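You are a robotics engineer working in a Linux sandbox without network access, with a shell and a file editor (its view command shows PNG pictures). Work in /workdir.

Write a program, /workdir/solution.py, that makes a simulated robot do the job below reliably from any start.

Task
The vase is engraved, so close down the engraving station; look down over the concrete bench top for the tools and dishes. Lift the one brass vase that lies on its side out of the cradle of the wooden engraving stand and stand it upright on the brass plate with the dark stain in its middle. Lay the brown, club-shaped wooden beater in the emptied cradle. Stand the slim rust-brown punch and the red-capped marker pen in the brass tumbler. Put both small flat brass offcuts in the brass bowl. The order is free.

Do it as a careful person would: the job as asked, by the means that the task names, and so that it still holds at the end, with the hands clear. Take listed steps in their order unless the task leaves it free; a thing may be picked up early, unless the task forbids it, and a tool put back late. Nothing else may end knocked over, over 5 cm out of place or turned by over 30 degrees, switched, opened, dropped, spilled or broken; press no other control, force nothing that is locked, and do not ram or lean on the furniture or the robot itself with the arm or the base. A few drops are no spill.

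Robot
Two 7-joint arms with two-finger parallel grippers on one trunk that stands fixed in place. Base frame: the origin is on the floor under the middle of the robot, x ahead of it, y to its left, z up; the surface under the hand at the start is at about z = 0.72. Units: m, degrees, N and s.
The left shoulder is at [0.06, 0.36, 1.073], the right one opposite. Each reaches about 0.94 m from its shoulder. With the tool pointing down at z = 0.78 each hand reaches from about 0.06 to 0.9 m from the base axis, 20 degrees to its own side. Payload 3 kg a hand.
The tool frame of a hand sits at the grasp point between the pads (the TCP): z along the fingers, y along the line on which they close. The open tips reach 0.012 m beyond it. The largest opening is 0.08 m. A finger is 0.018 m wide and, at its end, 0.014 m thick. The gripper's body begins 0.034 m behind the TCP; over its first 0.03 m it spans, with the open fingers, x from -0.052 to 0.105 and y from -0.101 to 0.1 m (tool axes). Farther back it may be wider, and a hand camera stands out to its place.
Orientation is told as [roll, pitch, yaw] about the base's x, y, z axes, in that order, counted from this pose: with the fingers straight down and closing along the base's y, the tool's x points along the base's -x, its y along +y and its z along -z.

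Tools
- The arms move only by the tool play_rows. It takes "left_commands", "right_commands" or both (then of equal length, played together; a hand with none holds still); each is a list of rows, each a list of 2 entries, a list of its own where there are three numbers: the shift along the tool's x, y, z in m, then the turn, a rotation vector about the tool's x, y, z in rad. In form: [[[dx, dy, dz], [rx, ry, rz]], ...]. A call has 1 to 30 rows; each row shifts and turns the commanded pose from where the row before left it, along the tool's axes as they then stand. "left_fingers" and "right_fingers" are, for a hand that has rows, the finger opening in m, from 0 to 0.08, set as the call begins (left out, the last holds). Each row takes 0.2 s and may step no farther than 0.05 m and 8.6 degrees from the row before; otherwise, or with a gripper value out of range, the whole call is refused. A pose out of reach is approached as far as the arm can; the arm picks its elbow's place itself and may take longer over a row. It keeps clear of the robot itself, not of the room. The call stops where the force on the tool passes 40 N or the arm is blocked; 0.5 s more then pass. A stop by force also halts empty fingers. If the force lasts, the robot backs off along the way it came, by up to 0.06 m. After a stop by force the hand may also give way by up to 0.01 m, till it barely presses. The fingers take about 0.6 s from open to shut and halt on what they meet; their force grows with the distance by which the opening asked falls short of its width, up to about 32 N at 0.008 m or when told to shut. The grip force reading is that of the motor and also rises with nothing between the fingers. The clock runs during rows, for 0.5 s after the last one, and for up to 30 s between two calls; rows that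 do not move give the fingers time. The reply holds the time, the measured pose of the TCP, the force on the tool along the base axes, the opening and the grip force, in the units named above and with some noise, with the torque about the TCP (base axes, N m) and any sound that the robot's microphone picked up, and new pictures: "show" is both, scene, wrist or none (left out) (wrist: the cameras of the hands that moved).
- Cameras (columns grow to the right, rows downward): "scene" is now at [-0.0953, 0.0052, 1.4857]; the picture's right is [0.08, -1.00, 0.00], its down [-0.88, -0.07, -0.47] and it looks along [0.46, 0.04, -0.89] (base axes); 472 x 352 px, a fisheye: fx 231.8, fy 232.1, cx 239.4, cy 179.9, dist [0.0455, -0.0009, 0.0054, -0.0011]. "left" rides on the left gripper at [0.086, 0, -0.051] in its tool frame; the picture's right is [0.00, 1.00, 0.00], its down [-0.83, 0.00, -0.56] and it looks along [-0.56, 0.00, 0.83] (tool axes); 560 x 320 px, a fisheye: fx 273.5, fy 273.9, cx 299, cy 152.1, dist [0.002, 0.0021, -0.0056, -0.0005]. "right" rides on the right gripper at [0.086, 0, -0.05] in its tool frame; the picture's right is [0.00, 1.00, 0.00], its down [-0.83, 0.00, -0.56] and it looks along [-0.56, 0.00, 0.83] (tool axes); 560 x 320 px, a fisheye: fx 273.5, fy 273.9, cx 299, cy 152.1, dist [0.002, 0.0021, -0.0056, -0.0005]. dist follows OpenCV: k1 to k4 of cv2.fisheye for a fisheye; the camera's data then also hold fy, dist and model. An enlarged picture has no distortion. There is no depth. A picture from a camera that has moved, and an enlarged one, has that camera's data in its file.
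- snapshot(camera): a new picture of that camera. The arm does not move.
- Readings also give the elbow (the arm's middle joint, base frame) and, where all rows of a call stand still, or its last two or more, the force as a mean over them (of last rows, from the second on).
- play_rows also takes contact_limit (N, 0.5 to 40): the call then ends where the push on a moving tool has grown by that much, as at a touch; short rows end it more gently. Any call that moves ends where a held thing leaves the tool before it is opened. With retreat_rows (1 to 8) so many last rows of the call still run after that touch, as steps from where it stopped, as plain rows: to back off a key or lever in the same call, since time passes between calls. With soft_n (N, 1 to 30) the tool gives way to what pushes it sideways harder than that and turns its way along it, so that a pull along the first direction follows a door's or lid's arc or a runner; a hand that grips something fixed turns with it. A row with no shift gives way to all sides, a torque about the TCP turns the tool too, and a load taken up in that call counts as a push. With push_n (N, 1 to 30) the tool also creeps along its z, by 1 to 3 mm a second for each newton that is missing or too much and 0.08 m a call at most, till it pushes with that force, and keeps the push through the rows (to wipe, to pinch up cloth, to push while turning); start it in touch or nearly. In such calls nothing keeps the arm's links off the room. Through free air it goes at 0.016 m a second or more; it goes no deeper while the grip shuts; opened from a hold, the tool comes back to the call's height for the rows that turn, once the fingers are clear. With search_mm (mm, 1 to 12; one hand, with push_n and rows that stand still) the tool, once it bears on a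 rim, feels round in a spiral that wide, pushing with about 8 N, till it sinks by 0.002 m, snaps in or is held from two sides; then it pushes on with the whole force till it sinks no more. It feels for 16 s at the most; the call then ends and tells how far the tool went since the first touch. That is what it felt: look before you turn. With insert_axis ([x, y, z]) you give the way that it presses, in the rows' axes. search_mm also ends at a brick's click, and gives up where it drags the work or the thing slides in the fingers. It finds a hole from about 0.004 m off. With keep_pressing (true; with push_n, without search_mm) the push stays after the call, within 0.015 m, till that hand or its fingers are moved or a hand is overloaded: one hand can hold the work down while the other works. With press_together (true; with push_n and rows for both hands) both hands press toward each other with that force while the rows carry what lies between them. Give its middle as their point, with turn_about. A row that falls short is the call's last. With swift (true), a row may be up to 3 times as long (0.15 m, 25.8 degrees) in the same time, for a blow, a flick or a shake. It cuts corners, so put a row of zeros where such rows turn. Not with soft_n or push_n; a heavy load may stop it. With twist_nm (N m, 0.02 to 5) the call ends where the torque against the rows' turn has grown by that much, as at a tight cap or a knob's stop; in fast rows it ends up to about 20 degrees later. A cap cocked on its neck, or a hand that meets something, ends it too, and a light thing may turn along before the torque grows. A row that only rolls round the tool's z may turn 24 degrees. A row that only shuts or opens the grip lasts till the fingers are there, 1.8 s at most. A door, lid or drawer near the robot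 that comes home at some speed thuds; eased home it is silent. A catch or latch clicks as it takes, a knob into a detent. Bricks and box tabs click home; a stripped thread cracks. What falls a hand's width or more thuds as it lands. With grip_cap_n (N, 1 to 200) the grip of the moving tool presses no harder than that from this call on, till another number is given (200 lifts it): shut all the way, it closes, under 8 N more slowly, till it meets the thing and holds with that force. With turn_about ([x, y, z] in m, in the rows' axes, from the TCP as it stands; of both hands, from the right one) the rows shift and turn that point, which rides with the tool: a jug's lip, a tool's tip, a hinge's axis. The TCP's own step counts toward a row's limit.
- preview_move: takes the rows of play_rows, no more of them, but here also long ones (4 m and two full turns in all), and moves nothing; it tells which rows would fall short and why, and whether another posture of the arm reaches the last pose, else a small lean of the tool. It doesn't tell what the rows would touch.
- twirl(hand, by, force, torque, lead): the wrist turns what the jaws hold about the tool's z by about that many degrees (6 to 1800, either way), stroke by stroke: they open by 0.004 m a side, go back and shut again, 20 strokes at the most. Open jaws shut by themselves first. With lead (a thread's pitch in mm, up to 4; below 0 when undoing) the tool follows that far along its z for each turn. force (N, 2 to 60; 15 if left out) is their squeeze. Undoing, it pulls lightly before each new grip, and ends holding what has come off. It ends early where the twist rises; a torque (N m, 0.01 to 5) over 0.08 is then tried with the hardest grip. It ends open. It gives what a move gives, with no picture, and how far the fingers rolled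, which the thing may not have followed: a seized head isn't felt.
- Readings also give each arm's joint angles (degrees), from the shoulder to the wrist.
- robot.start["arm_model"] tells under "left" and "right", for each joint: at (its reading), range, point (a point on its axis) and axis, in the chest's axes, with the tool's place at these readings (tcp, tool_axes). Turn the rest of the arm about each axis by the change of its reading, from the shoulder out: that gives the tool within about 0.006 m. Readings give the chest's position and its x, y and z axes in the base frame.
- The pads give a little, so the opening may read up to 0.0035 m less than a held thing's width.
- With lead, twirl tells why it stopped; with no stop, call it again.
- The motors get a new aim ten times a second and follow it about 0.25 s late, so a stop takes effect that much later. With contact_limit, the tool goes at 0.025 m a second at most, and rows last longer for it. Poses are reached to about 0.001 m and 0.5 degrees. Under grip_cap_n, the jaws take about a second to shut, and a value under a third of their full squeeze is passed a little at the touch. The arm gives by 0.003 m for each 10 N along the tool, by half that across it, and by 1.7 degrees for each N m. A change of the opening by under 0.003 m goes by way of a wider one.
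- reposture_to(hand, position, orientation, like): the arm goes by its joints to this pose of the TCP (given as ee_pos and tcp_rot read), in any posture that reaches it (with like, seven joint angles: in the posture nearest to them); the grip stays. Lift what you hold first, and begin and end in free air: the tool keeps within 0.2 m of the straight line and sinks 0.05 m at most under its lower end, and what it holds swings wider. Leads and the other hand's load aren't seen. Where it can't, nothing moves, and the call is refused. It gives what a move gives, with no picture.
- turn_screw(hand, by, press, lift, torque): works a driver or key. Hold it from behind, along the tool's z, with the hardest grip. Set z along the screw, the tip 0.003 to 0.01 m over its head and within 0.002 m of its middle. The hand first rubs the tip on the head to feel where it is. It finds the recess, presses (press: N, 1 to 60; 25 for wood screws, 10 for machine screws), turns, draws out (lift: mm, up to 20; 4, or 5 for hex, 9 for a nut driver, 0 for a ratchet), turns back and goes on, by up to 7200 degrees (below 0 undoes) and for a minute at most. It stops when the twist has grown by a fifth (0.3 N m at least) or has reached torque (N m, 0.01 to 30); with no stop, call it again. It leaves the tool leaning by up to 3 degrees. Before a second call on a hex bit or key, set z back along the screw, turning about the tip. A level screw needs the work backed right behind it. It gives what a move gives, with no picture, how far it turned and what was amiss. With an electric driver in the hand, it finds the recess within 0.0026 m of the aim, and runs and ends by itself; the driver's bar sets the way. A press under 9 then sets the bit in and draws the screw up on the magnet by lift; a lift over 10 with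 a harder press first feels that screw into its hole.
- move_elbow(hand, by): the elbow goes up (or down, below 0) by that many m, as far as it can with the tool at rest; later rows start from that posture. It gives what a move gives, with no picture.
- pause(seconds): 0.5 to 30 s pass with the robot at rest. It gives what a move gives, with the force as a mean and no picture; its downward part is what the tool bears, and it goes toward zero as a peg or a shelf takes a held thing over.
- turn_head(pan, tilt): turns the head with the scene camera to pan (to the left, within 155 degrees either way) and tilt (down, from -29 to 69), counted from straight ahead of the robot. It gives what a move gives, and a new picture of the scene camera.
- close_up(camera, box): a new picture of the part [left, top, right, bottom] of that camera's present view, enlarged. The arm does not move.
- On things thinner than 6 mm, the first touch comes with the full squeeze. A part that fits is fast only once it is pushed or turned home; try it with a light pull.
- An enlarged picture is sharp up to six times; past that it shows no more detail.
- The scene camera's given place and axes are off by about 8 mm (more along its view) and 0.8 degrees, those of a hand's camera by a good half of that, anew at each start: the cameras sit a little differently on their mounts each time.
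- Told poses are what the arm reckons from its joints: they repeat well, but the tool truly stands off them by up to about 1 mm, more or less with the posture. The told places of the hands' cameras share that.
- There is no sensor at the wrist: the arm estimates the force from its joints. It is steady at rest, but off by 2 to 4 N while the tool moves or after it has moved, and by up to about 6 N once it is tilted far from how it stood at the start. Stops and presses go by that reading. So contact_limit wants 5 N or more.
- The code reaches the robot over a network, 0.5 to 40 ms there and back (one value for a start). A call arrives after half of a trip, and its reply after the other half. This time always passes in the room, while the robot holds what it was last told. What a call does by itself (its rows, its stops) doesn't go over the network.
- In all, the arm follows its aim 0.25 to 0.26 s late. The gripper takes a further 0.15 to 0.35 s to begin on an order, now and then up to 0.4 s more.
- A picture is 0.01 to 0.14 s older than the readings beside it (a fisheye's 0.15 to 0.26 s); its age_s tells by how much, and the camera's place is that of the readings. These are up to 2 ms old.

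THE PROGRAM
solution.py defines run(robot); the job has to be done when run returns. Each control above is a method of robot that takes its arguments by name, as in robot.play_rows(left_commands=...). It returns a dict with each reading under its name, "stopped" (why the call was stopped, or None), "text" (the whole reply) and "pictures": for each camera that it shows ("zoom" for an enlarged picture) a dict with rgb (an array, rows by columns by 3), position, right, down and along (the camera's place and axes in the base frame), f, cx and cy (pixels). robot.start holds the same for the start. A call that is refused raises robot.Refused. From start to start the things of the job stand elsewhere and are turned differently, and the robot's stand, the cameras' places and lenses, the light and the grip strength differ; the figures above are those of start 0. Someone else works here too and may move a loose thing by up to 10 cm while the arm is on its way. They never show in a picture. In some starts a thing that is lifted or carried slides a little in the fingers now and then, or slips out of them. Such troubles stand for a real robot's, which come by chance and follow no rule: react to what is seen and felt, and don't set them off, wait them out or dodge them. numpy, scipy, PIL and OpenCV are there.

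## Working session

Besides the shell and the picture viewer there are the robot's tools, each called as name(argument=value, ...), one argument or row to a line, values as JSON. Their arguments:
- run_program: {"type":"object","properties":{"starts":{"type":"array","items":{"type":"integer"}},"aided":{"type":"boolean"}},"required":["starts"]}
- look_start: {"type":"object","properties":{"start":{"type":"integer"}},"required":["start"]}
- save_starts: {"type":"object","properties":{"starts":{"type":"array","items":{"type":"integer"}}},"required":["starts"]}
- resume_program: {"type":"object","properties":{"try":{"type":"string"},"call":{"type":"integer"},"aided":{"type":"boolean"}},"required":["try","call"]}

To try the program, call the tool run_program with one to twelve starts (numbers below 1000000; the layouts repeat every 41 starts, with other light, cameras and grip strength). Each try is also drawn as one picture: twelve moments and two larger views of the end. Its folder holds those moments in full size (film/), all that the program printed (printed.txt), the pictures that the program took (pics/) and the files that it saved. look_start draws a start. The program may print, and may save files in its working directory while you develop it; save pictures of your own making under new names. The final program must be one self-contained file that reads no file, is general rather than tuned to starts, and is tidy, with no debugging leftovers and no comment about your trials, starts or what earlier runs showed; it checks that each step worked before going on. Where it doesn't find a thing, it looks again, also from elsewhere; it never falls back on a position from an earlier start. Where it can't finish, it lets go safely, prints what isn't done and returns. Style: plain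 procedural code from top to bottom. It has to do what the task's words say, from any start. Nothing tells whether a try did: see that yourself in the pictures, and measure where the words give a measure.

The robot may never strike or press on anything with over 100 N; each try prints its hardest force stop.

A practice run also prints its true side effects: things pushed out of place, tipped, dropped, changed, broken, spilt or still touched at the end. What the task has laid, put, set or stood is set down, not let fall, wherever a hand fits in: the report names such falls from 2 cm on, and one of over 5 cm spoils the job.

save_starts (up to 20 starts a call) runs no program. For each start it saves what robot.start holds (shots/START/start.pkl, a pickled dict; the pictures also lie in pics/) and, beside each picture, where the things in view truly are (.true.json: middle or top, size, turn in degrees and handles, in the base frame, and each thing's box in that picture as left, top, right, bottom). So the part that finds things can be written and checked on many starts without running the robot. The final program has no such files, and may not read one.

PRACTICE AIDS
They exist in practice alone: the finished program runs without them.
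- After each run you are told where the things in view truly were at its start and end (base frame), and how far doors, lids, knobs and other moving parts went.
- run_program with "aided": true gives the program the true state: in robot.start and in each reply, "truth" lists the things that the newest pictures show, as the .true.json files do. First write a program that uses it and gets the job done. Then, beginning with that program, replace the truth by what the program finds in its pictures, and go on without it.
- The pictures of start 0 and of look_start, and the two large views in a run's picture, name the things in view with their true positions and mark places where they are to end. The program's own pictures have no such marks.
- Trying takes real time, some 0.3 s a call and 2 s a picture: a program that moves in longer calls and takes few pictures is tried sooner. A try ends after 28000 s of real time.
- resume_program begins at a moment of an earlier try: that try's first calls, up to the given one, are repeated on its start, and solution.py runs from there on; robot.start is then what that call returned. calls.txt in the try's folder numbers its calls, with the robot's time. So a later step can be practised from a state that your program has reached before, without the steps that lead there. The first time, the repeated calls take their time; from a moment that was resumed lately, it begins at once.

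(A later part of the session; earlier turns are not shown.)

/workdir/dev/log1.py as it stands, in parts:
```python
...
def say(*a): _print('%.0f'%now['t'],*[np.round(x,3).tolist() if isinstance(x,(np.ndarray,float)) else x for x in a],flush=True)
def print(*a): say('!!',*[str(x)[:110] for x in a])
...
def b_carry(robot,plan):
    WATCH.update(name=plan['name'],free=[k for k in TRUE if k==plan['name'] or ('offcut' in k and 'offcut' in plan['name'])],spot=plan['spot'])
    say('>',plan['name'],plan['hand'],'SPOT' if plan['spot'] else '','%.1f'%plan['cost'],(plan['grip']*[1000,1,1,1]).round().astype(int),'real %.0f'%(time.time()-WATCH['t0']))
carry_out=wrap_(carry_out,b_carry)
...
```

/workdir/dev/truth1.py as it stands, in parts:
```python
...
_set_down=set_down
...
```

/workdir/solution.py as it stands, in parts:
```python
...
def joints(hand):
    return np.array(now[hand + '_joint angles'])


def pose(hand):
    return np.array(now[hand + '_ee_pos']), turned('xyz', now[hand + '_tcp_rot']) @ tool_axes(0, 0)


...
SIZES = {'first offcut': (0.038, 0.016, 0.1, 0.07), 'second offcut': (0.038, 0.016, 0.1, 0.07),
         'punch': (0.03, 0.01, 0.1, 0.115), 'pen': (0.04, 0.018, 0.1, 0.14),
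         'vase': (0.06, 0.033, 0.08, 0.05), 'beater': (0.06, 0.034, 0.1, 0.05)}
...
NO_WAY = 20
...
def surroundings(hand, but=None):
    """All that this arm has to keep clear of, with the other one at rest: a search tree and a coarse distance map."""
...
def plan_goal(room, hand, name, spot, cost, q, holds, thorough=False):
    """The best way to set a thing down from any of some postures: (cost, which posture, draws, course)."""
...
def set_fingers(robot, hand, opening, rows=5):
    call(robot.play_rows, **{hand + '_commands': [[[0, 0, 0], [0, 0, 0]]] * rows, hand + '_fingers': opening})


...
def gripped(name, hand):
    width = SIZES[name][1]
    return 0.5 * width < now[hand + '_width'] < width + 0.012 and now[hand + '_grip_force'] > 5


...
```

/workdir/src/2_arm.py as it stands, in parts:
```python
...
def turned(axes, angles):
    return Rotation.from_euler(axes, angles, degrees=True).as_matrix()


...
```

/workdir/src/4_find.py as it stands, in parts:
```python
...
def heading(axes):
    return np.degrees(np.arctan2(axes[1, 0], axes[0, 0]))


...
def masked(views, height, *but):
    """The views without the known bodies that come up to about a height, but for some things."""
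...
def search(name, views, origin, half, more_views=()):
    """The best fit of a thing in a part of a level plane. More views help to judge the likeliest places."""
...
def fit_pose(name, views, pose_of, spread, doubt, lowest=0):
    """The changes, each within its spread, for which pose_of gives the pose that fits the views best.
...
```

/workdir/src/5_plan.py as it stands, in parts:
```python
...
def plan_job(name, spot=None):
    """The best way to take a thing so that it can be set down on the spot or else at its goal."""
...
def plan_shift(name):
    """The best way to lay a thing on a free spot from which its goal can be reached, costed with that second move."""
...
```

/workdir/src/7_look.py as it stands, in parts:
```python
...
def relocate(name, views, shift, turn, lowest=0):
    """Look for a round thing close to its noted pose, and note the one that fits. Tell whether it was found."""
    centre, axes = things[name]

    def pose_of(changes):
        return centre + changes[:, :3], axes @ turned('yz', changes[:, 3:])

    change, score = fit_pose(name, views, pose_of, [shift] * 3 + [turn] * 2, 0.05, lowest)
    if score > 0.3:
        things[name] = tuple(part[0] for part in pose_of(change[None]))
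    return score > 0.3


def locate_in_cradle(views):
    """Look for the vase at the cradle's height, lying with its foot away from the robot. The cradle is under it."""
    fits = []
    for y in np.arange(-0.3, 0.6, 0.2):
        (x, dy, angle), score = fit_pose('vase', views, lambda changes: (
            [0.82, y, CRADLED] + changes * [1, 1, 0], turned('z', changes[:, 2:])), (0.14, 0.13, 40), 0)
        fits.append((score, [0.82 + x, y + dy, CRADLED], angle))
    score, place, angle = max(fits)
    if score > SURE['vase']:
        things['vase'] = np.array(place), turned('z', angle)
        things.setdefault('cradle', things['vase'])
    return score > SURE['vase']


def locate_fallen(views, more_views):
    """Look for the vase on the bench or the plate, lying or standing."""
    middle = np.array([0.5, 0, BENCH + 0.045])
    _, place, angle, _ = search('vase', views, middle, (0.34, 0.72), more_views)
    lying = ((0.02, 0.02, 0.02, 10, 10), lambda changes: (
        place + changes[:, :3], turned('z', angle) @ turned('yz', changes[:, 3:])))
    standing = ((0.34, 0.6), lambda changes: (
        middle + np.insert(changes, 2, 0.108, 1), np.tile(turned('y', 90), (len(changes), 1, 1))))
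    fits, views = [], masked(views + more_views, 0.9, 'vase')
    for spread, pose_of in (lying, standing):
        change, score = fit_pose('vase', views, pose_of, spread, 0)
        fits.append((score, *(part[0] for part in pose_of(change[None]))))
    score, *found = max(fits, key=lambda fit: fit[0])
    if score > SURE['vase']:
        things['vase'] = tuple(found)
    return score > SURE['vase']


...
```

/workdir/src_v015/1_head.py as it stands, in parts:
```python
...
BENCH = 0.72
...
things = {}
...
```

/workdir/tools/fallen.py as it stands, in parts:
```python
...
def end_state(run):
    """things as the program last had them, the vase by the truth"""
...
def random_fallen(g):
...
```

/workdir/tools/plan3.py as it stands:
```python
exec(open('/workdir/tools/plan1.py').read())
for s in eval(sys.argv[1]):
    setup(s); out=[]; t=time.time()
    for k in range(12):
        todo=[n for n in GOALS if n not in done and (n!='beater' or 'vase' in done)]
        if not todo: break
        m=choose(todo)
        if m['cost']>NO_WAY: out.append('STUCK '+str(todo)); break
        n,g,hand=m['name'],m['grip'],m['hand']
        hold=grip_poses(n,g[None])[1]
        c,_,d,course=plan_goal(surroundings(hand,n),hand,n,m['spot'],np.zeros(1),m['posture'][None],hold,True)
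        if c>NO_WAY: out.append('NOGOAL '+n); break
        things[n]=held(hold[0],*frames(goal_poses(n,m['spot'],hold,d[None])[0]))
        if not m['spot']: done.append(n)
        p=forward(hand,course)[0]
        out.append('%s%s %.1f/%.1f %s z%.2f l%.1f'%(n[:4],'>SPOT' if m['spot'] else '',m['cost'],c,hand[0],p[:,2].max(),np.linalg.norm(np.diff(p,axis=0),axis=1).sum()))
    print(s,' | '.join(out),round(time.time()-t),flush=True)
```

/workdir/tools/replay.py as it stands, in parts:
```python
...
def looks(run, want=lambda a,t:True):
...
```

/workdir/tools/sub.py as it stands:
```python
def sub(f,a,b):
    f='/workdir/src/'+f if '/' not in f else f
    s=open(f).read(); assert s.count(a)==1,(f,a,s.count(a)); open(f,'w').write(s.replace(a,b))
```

View /tmp/a.png

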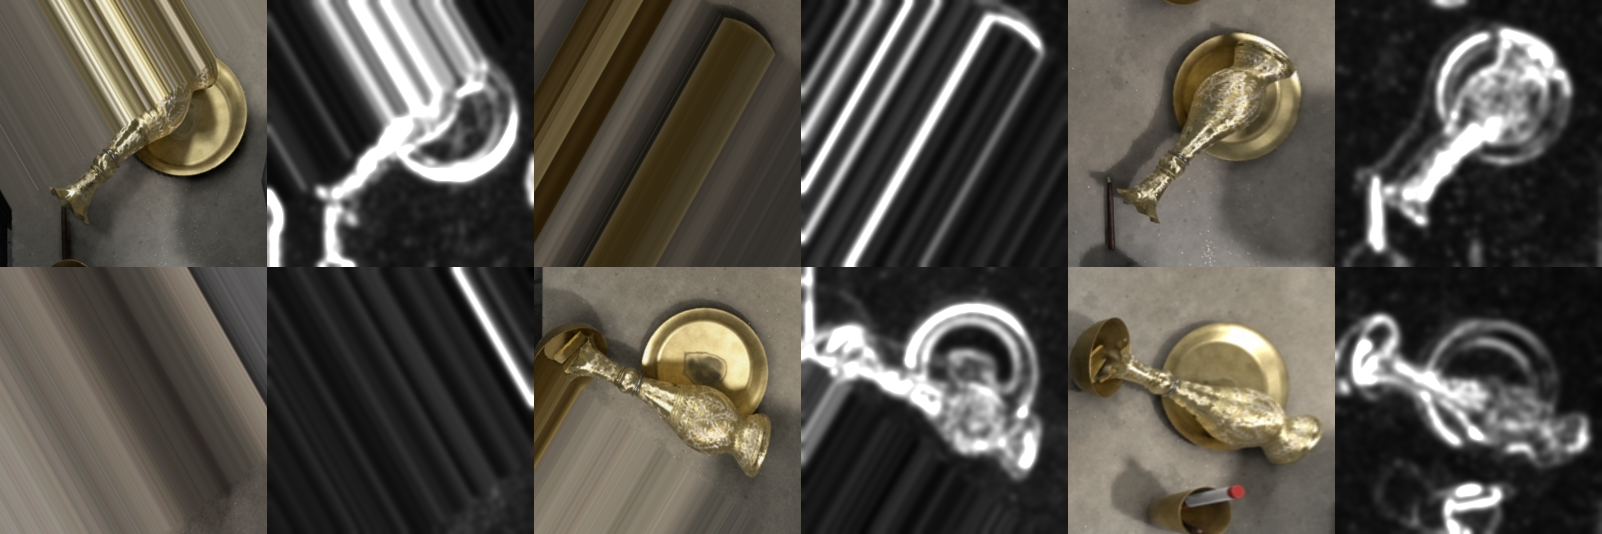

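```bash
cd /workdir && cat > /tmp/g.py <<'E'
exec(open('/workdir/tools/replay.py').read())
for run in sys.argv[1:]:
    for a,t,V,TR in looks(run,lambda a,t:a[0]=='survey' and t>300):
        T=TR['vase']
        if T['centre'][2]>0.9: continue
        things.pop('vase',None)
        W=masked(V,BENCH,'vase')
        sc,place,angle,shown=search('vase',W[:3],np.array([0.5,0,BENCH+0.045]),(0.34,0.72),W[3:])
        pose_of=lambda changes:(place + changes[:, :3], turned('z', angle) @ turned('yz', changes[:, 3:]))
        ch,s2=fit_pose('vase',W,pose_of,(0.02,0.02,0.02,10,10),0.05); c,R=[x[0] for x in pose_of(ch[None])]
        st=lambda changes: (np.array([0.5,0,BENCH+0.153]) + np.insert(changes, 2, 0, 1), np.tile(turned('y', 90), (len(changes), 1, 1)))
        c3,s3=fit_pose('vase',W,st,(0.34,0.6),0)
        print(run[-3:],round(t),'%.2f/%.1f %.2f'%(sc,shown,s2),((place-T['centre'])*1000).round(),((c-T['centre'])*1000).round(),round(heading(R)),round(np.degrees(np.arccos(-R[2,0]))),T['yaw'],T['tilt'],'stand %.2f'%s3,((st(c3[None])[0][0]-T['centre'])*1000).round(),flush=True)
E
export OMP_NUM_THREADS=1; (timeout 560 python3 /tmp/g.py 016_start{132,141,138,137} > /tmp/g1.txt 2>&1 & timeout 560 python3 /tmp/g.py 016_start{139,140,147,144} > /tmp/g2.txt 2>&1; wait); cat /tmp/g1.txt /tmp/g2.txt
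```

```text
132 790 0.36/1.3 0.50 [ 1. -4.  1.] [ 0. -2. -1.] -49 90 -139.0 90 stand 0.16 [107.  12. 109.]
132 831 0.40/1.1 0.58 [ 3. -3.  1.] [ 1. -4. -0.] -49 89 -139.0 90 stand 0.14 [  7. -26. 109.]
132 870 0.40/1.3 0.53 [ 1. -5.  1.] [ 2. -4. -1.] -49 89 -139.0 90 stand 0.19 [  8. -60. 109.]
141 466 0.45/1.4 0.62 [-2.  1.  5.] [-0.  0. -2.] -13 91 -99.0 92 stand 0.19 [-118.  524.  113.]
141 699 0.13/1.3 0.18 [ 370.  161. -110.] [ 388.  164. -112.] -80 88 145.0 0 stand 0.64 [-1. -1. -2.]
141 738 0.15/1.7 0.12 [ 148.  -27. -110.] [ 148.  -27. -111.] -2 90 145.0 0 stand 0.69 [-1. -1. -2.]
138 467 0.43/1.6 0.61 [ 1. -1.  6.] [ 3. -1.  1.] -27 91 62.0 92 stand 0.19 [ 37. -11. 114.]
138 509 0.50/2.6 0.63 [-0. -1.  6.] [ 2. -0.  2.] -27 91 62.0 92 stand 0.24 [ 23.  25. 114.]
138 548 0.39/1.6 0.56 [1. 0. 6.] [ 4. -1.  1.] -27 91 62.0 92 stand 0.18 [ 56.  -3. 114.]
137 478 0.15/1.9 0.10 [-119.  -21. -106.] [-118.  -23. -102.] 88 90 -3.0 0 stand 0.38 [-0. -2.  2.]
137 520 0.12/1.4 0.10 [ -79.   72. -106.] [ -80.   73. -106.] -47 90 -3.0 0 stand 0.47 [-0. -0.  2.]
137 558 0.15/1.6 0.13 [ -79.   72. -106.] [ -82.   73. -106.] -45 90 -3.0 0 stand 0.43 [-1. -2.  2.]
139 493 0.43/1.3 0.56 [-3. -2.  5.] [1. 0. 0.] 3 90 93.0 91 stand 0.13 [ 28.  29. 113.]
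139 663 0.16/1.8 0.17 [ 236.  -74. -110.] [ 238.  -71. -101.] -17 93 -23.0 0 stand 0.64 [-1.  1. -2.]
140 326 0.37/1.2 0.58 [3. 0. 1.] [ 1. -0.  1.] 25 92 -65.0 92 stand 0.13 [-137.  -65.  109.]
140 367 0.38/1.3 0.63 [ 2. -1.  1.] [ 1. -1.  1.] 25 92 -65.0 92 stand 0.14 [-141.  -64.  109.]
140 406 0.39/1.3 0.61 [ 1. -1.  1.] [1. 0. 0.] 25 91 -65.0 92 stand 0.16 [-144.  -61.  109.]
147 423 0.48/3.6 0.68 [-1. -1.  6.] [ 1. -1.  1.] -52 92 -143.0 92 stand 0.14 [-67.  89. 114.]
147 465 0.53/4.0 0.69 [-0. -1.  6.] [ 2. -2.  1.] -52 91 -143.0 92 stand 0.13 [-285. -330.  114.]
147 503 0.50/2.9 0.68 [-1. -2.  6.] [ 2. -1.  1.] -52 92 -143.0 92 stand 0.15 [-67.  88. 114.]
144 432 0.46/1.8 0.62 [  0.   1. -13.] [ 1. -0. -1.] 56 83 122.0 83 stand 0.16 [ 98. 246.  95.]
144 474 0.45/1.5 0.65 [  1.   1. -13.] [ 0. -1. -0.] 56 83 122.0 83 stand 0.15 [ -86. -188.   95.]
144 513 0.48/1.8 0.60 [ -2.   3. -13.] [ 2.  1. -1.] 57 84 122.0 83 stand 0.14 [ 94. 243.  95.]
144 580 0.47/1.8 0.62 [  0.   1. -13.] [ 1. -0. -1.] 56 83 122.0 83 stand 0.13 [ 98. 255.  95.]
144 622 0.46/1.7 0.64 [  3.  -2. -13.] [ 1. -1.  1.] 57 83 122.0 83 stand 0.13 [ -86. -186.   95.]
144 660 0.47/1.8 0.61 [ -2.   3. -13.] [ 2.  1. -1.] 57 84 122.0 83 stand 0.14 [ 98. 247.  95.]
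144 858 0.20/1.6 0.23 [ 248.  -33. -110.] [ 249.  -33. -109.] -8 90 -62.0 0 stand 0.59 [ 0. -1. -2.]
```

```bash
cd /workdir && python3 - <<'E'
exec(open('tools/sub.py').read())
sub('7_look.py','''    middle = np.array([0.5, 0, BENCH + 0.045])
    _, place, angle, _ = search('vase', views, middle, (0.34, 0.72), more_views)
''','''    middle = np.array([0.5, 0, BENCH + 0.045])
    views, more_views = (masked(some, BENCH, 'vase') for some in (views, more_views))
    _, place, angle, _ = search('vase', views, middle, (0.34, 0.72), more_views)
''')
sub('7_look.py','''    fits, views = [], masked(views + more_views, 0.9, 'vase')
    for spread, pose_of in (lying, standing):
        change, score = fit_pose('vase', views, pose_of, spread, 0)
''','''    fits = []
    for spread, pose_of in (lying, standing):
        change, score = fit_pose('vase', views + more_views, pose_of, spread, 0)
''')
sub('7_look.py','''    centre, axes = things[name]

    def pose_of(changes):
        return centre''','''    centre, axes = things[name]
    if name == 'vase' and centre[2] < 0.95:
        views = masked(views, BENCH, name)

    def pose_of(changes):
        return centre''')
E
sed -i "s/grip_poses(n,g\[None\])/grip_paths(n,g[None])/" tools/plan3.py
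sed -i "s/(plan\['grip'\]\*\[1000,1,1,1\])/(plan['grip']*[1000,1,1,1,100])/" dev/log1.py
cat > /tmp/vb.py <<'E'
exec(open('/workdir/tools/fallen.py').read())
def test(tag):
    t=time.time(); p=plan_job('vase'); q=plan_shift('vase') if p['cost']>6.5 else dict(cost=0)
    print(tag,(things['vase'][0]-things['cradle'][0])[:2].round(2),'az %.0f'%heading(things['vase'][1]),'direct %.1f'%p['cost'],p.get('grip'),'shift %.1f'%q['cost'],q.get('grip',''),'%.0fs'%(time.time()-t),flush=True)
g=np.random.default_rng(5)
if sys.argv[1]=='0':
    for run in ('016_start138','016_start147'):
        TR=end_state(run); test(run)
    TR=end_state('016_start137'); things['vase']=np.array(TR['vase']['centre']),turned('y',90); test('standing')
    things['vase']=things['plate'][0]+[0.01,0,0.135],turned('y',90); test('standing on plate')
for k in range(40):
    s=random_fallen(g)
    if k in ((1,6,17,20),(23,24,25,30,31,32,33,34,37,39))[int(sys.argv[1])]: test(k)
E
export OMP_NUM_THREADS=1; (timeout 570 python3 /tmp/vb.py 0 > /tmp/g1.txt 2>&1 & timeout 570 python3 /tmp/vb.py 1 > /tmp/g2.txt 2>&1; wait); cat /tmp/g1.txt /tmp/g2.txt
```

```text
016_start138 [-0.16 -0.14] az -26 direct inf None shift inf  38s
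016_start147 [-0.26 -0.14] az -52 direct 6.3 [-0.043 25.     0.     1.     0.04 ] shift 0.0  8s
standing [-0.5  -0.43] az 0 direct 1.6 [-0.043 25.    20.818  1.     0.08 ] shift 0.0  2s
standing on plate [-0.3  -0.23] az 0 direct 0.7 [ -0.043  25.    -76.192   1.      0.08 ] shift 0.0  2s
1 [-0.06 -0.23] az -23 direct 11.1 [ -0.043 -14.6     0.      1.      0.04 ] shift 10.7 [ -0.043 -14.913  -0.      1.      0.04 ] 54s
6 [-0.29 -0.23] az -63 direct 4.5 [-0.043 25.    -0.     1.     0.04 ] shift 0.0  8s
17 [-0.29 -0.25] az -87 direct 6.0 [ -0.043 -14.173  -0.      1.      0.08 ] shift 0.0  2s
20 [-0.24  0.01] az 106 direct inf None shift inf  59s
23 [-0.2  -0.29] az -102 direct 3.9 [-0.043  0.08  -0.     1.     0.08 ] shift 0.0  3s
24 [-0.14 -0.2 ] az 13 direct 7.8 [-0.043 25.     0.     1.     0.04 ] shift 6.5 [-0.043 25.     0.     1.     0.04 ] 43s
25 [-0.36 -0.11] az -165 direct 6.0 [-0.043  0.872 -0.     1.     0.08 ] shift 0.0  4s
30 [-0.33 -0.13] az -163 direct inf None shift inf  77s
31 [-0.24 -0.18] az -81 direct inf None shift inf  53s
32 [-0.25 -0.25] az -90 direct 6.3 [ -0.043 -14.13    0.      1.      0.08 ] shift 0.0  6s
33 [-0.33 -0.2 ] az 173 direct 4.3 [-0.043 25.    -0.     1.     0.04 ] shift 0.0  2s
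34 [-0.16 -0.22] az -64 direct inf None shift inf  49s
37 [-0.23 -0.17] az -50 direct inf None shift inf  29s
39 [-0.13 -0.18] az 151 direct 5.9 [-0.043 25.     0.     1.     0.04 ] shift 0.0  1s
```

```bash
cd /workdir && cat > dev/drop.py <<'E'

# ---- dev: lose chosen things once, in mid-carry or over the plate, to test the recovery
_travel=travel; _set_down=set_down; DROP={}
def drop_setup(robot):
    if not DROP:
        g=np.random.default_rng(int(abs(robot.start['left_ee_pos'][0]*1e4+robot.start['right_ee_pos'][1]*1e5))+DROP_SEED)
        DROP.update(g=g,names=DROP_NAMES(g),plate=DROP_PLATE(g))
def lose(robot,n,hand):
    say('DROP',n,pose(hand)[0])
    set_fingers(robot,hand,SIZES[n][1]+0.02,rows=5); set_fingers(robot,hand,0,rows=5)
    raise RuntimeError('test drop')
def travel(robot,hand,course):
    drop_setup(robot); n=WATCH.get('name')
    if n in DROP['names'] and gripped(n,hand):
        DROP['names'].remove(n)
        _travel(robot,hand,course[:int(DROP['g'].uniform(0.1,1.0)*len(course))]); lose(robot,n,hand)
    _travel(robot,hand,course)
def set_down(robot,name,hand,hold,spot):
    drop_setup(robot)
    if name in DROP['plate']:
        DROP['plate'].remove(name); g=DROP['g']
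        spot=things['plate'][0]+[*g.uniform(-0.04,0.04,2),0.02],turned('z',g.uniform(-180,180))
        c,_,d,course=plan_goal(surroundings(hand,but=name),hand,name,spot,np.zeros(1),joints(hand)[None],hold[None])
        if c<NO_WAY: _travel(robot,hand,course); lose(robot,name,hand)
    return _set_down(robot,name,hand,hold,spot)
DROP_SEED=1
DROP_NAMES=lambda g:['vase']
DROP_PLATE=lambda g:[str(g.choice(['pen','punch','first offcut']))]
E
cat src/*.py dev/log1.py dev/drop.py > solution.py; python3 -c "import ast;ast.parse(open('solution.py').read())"
```

```text
(no output)
```

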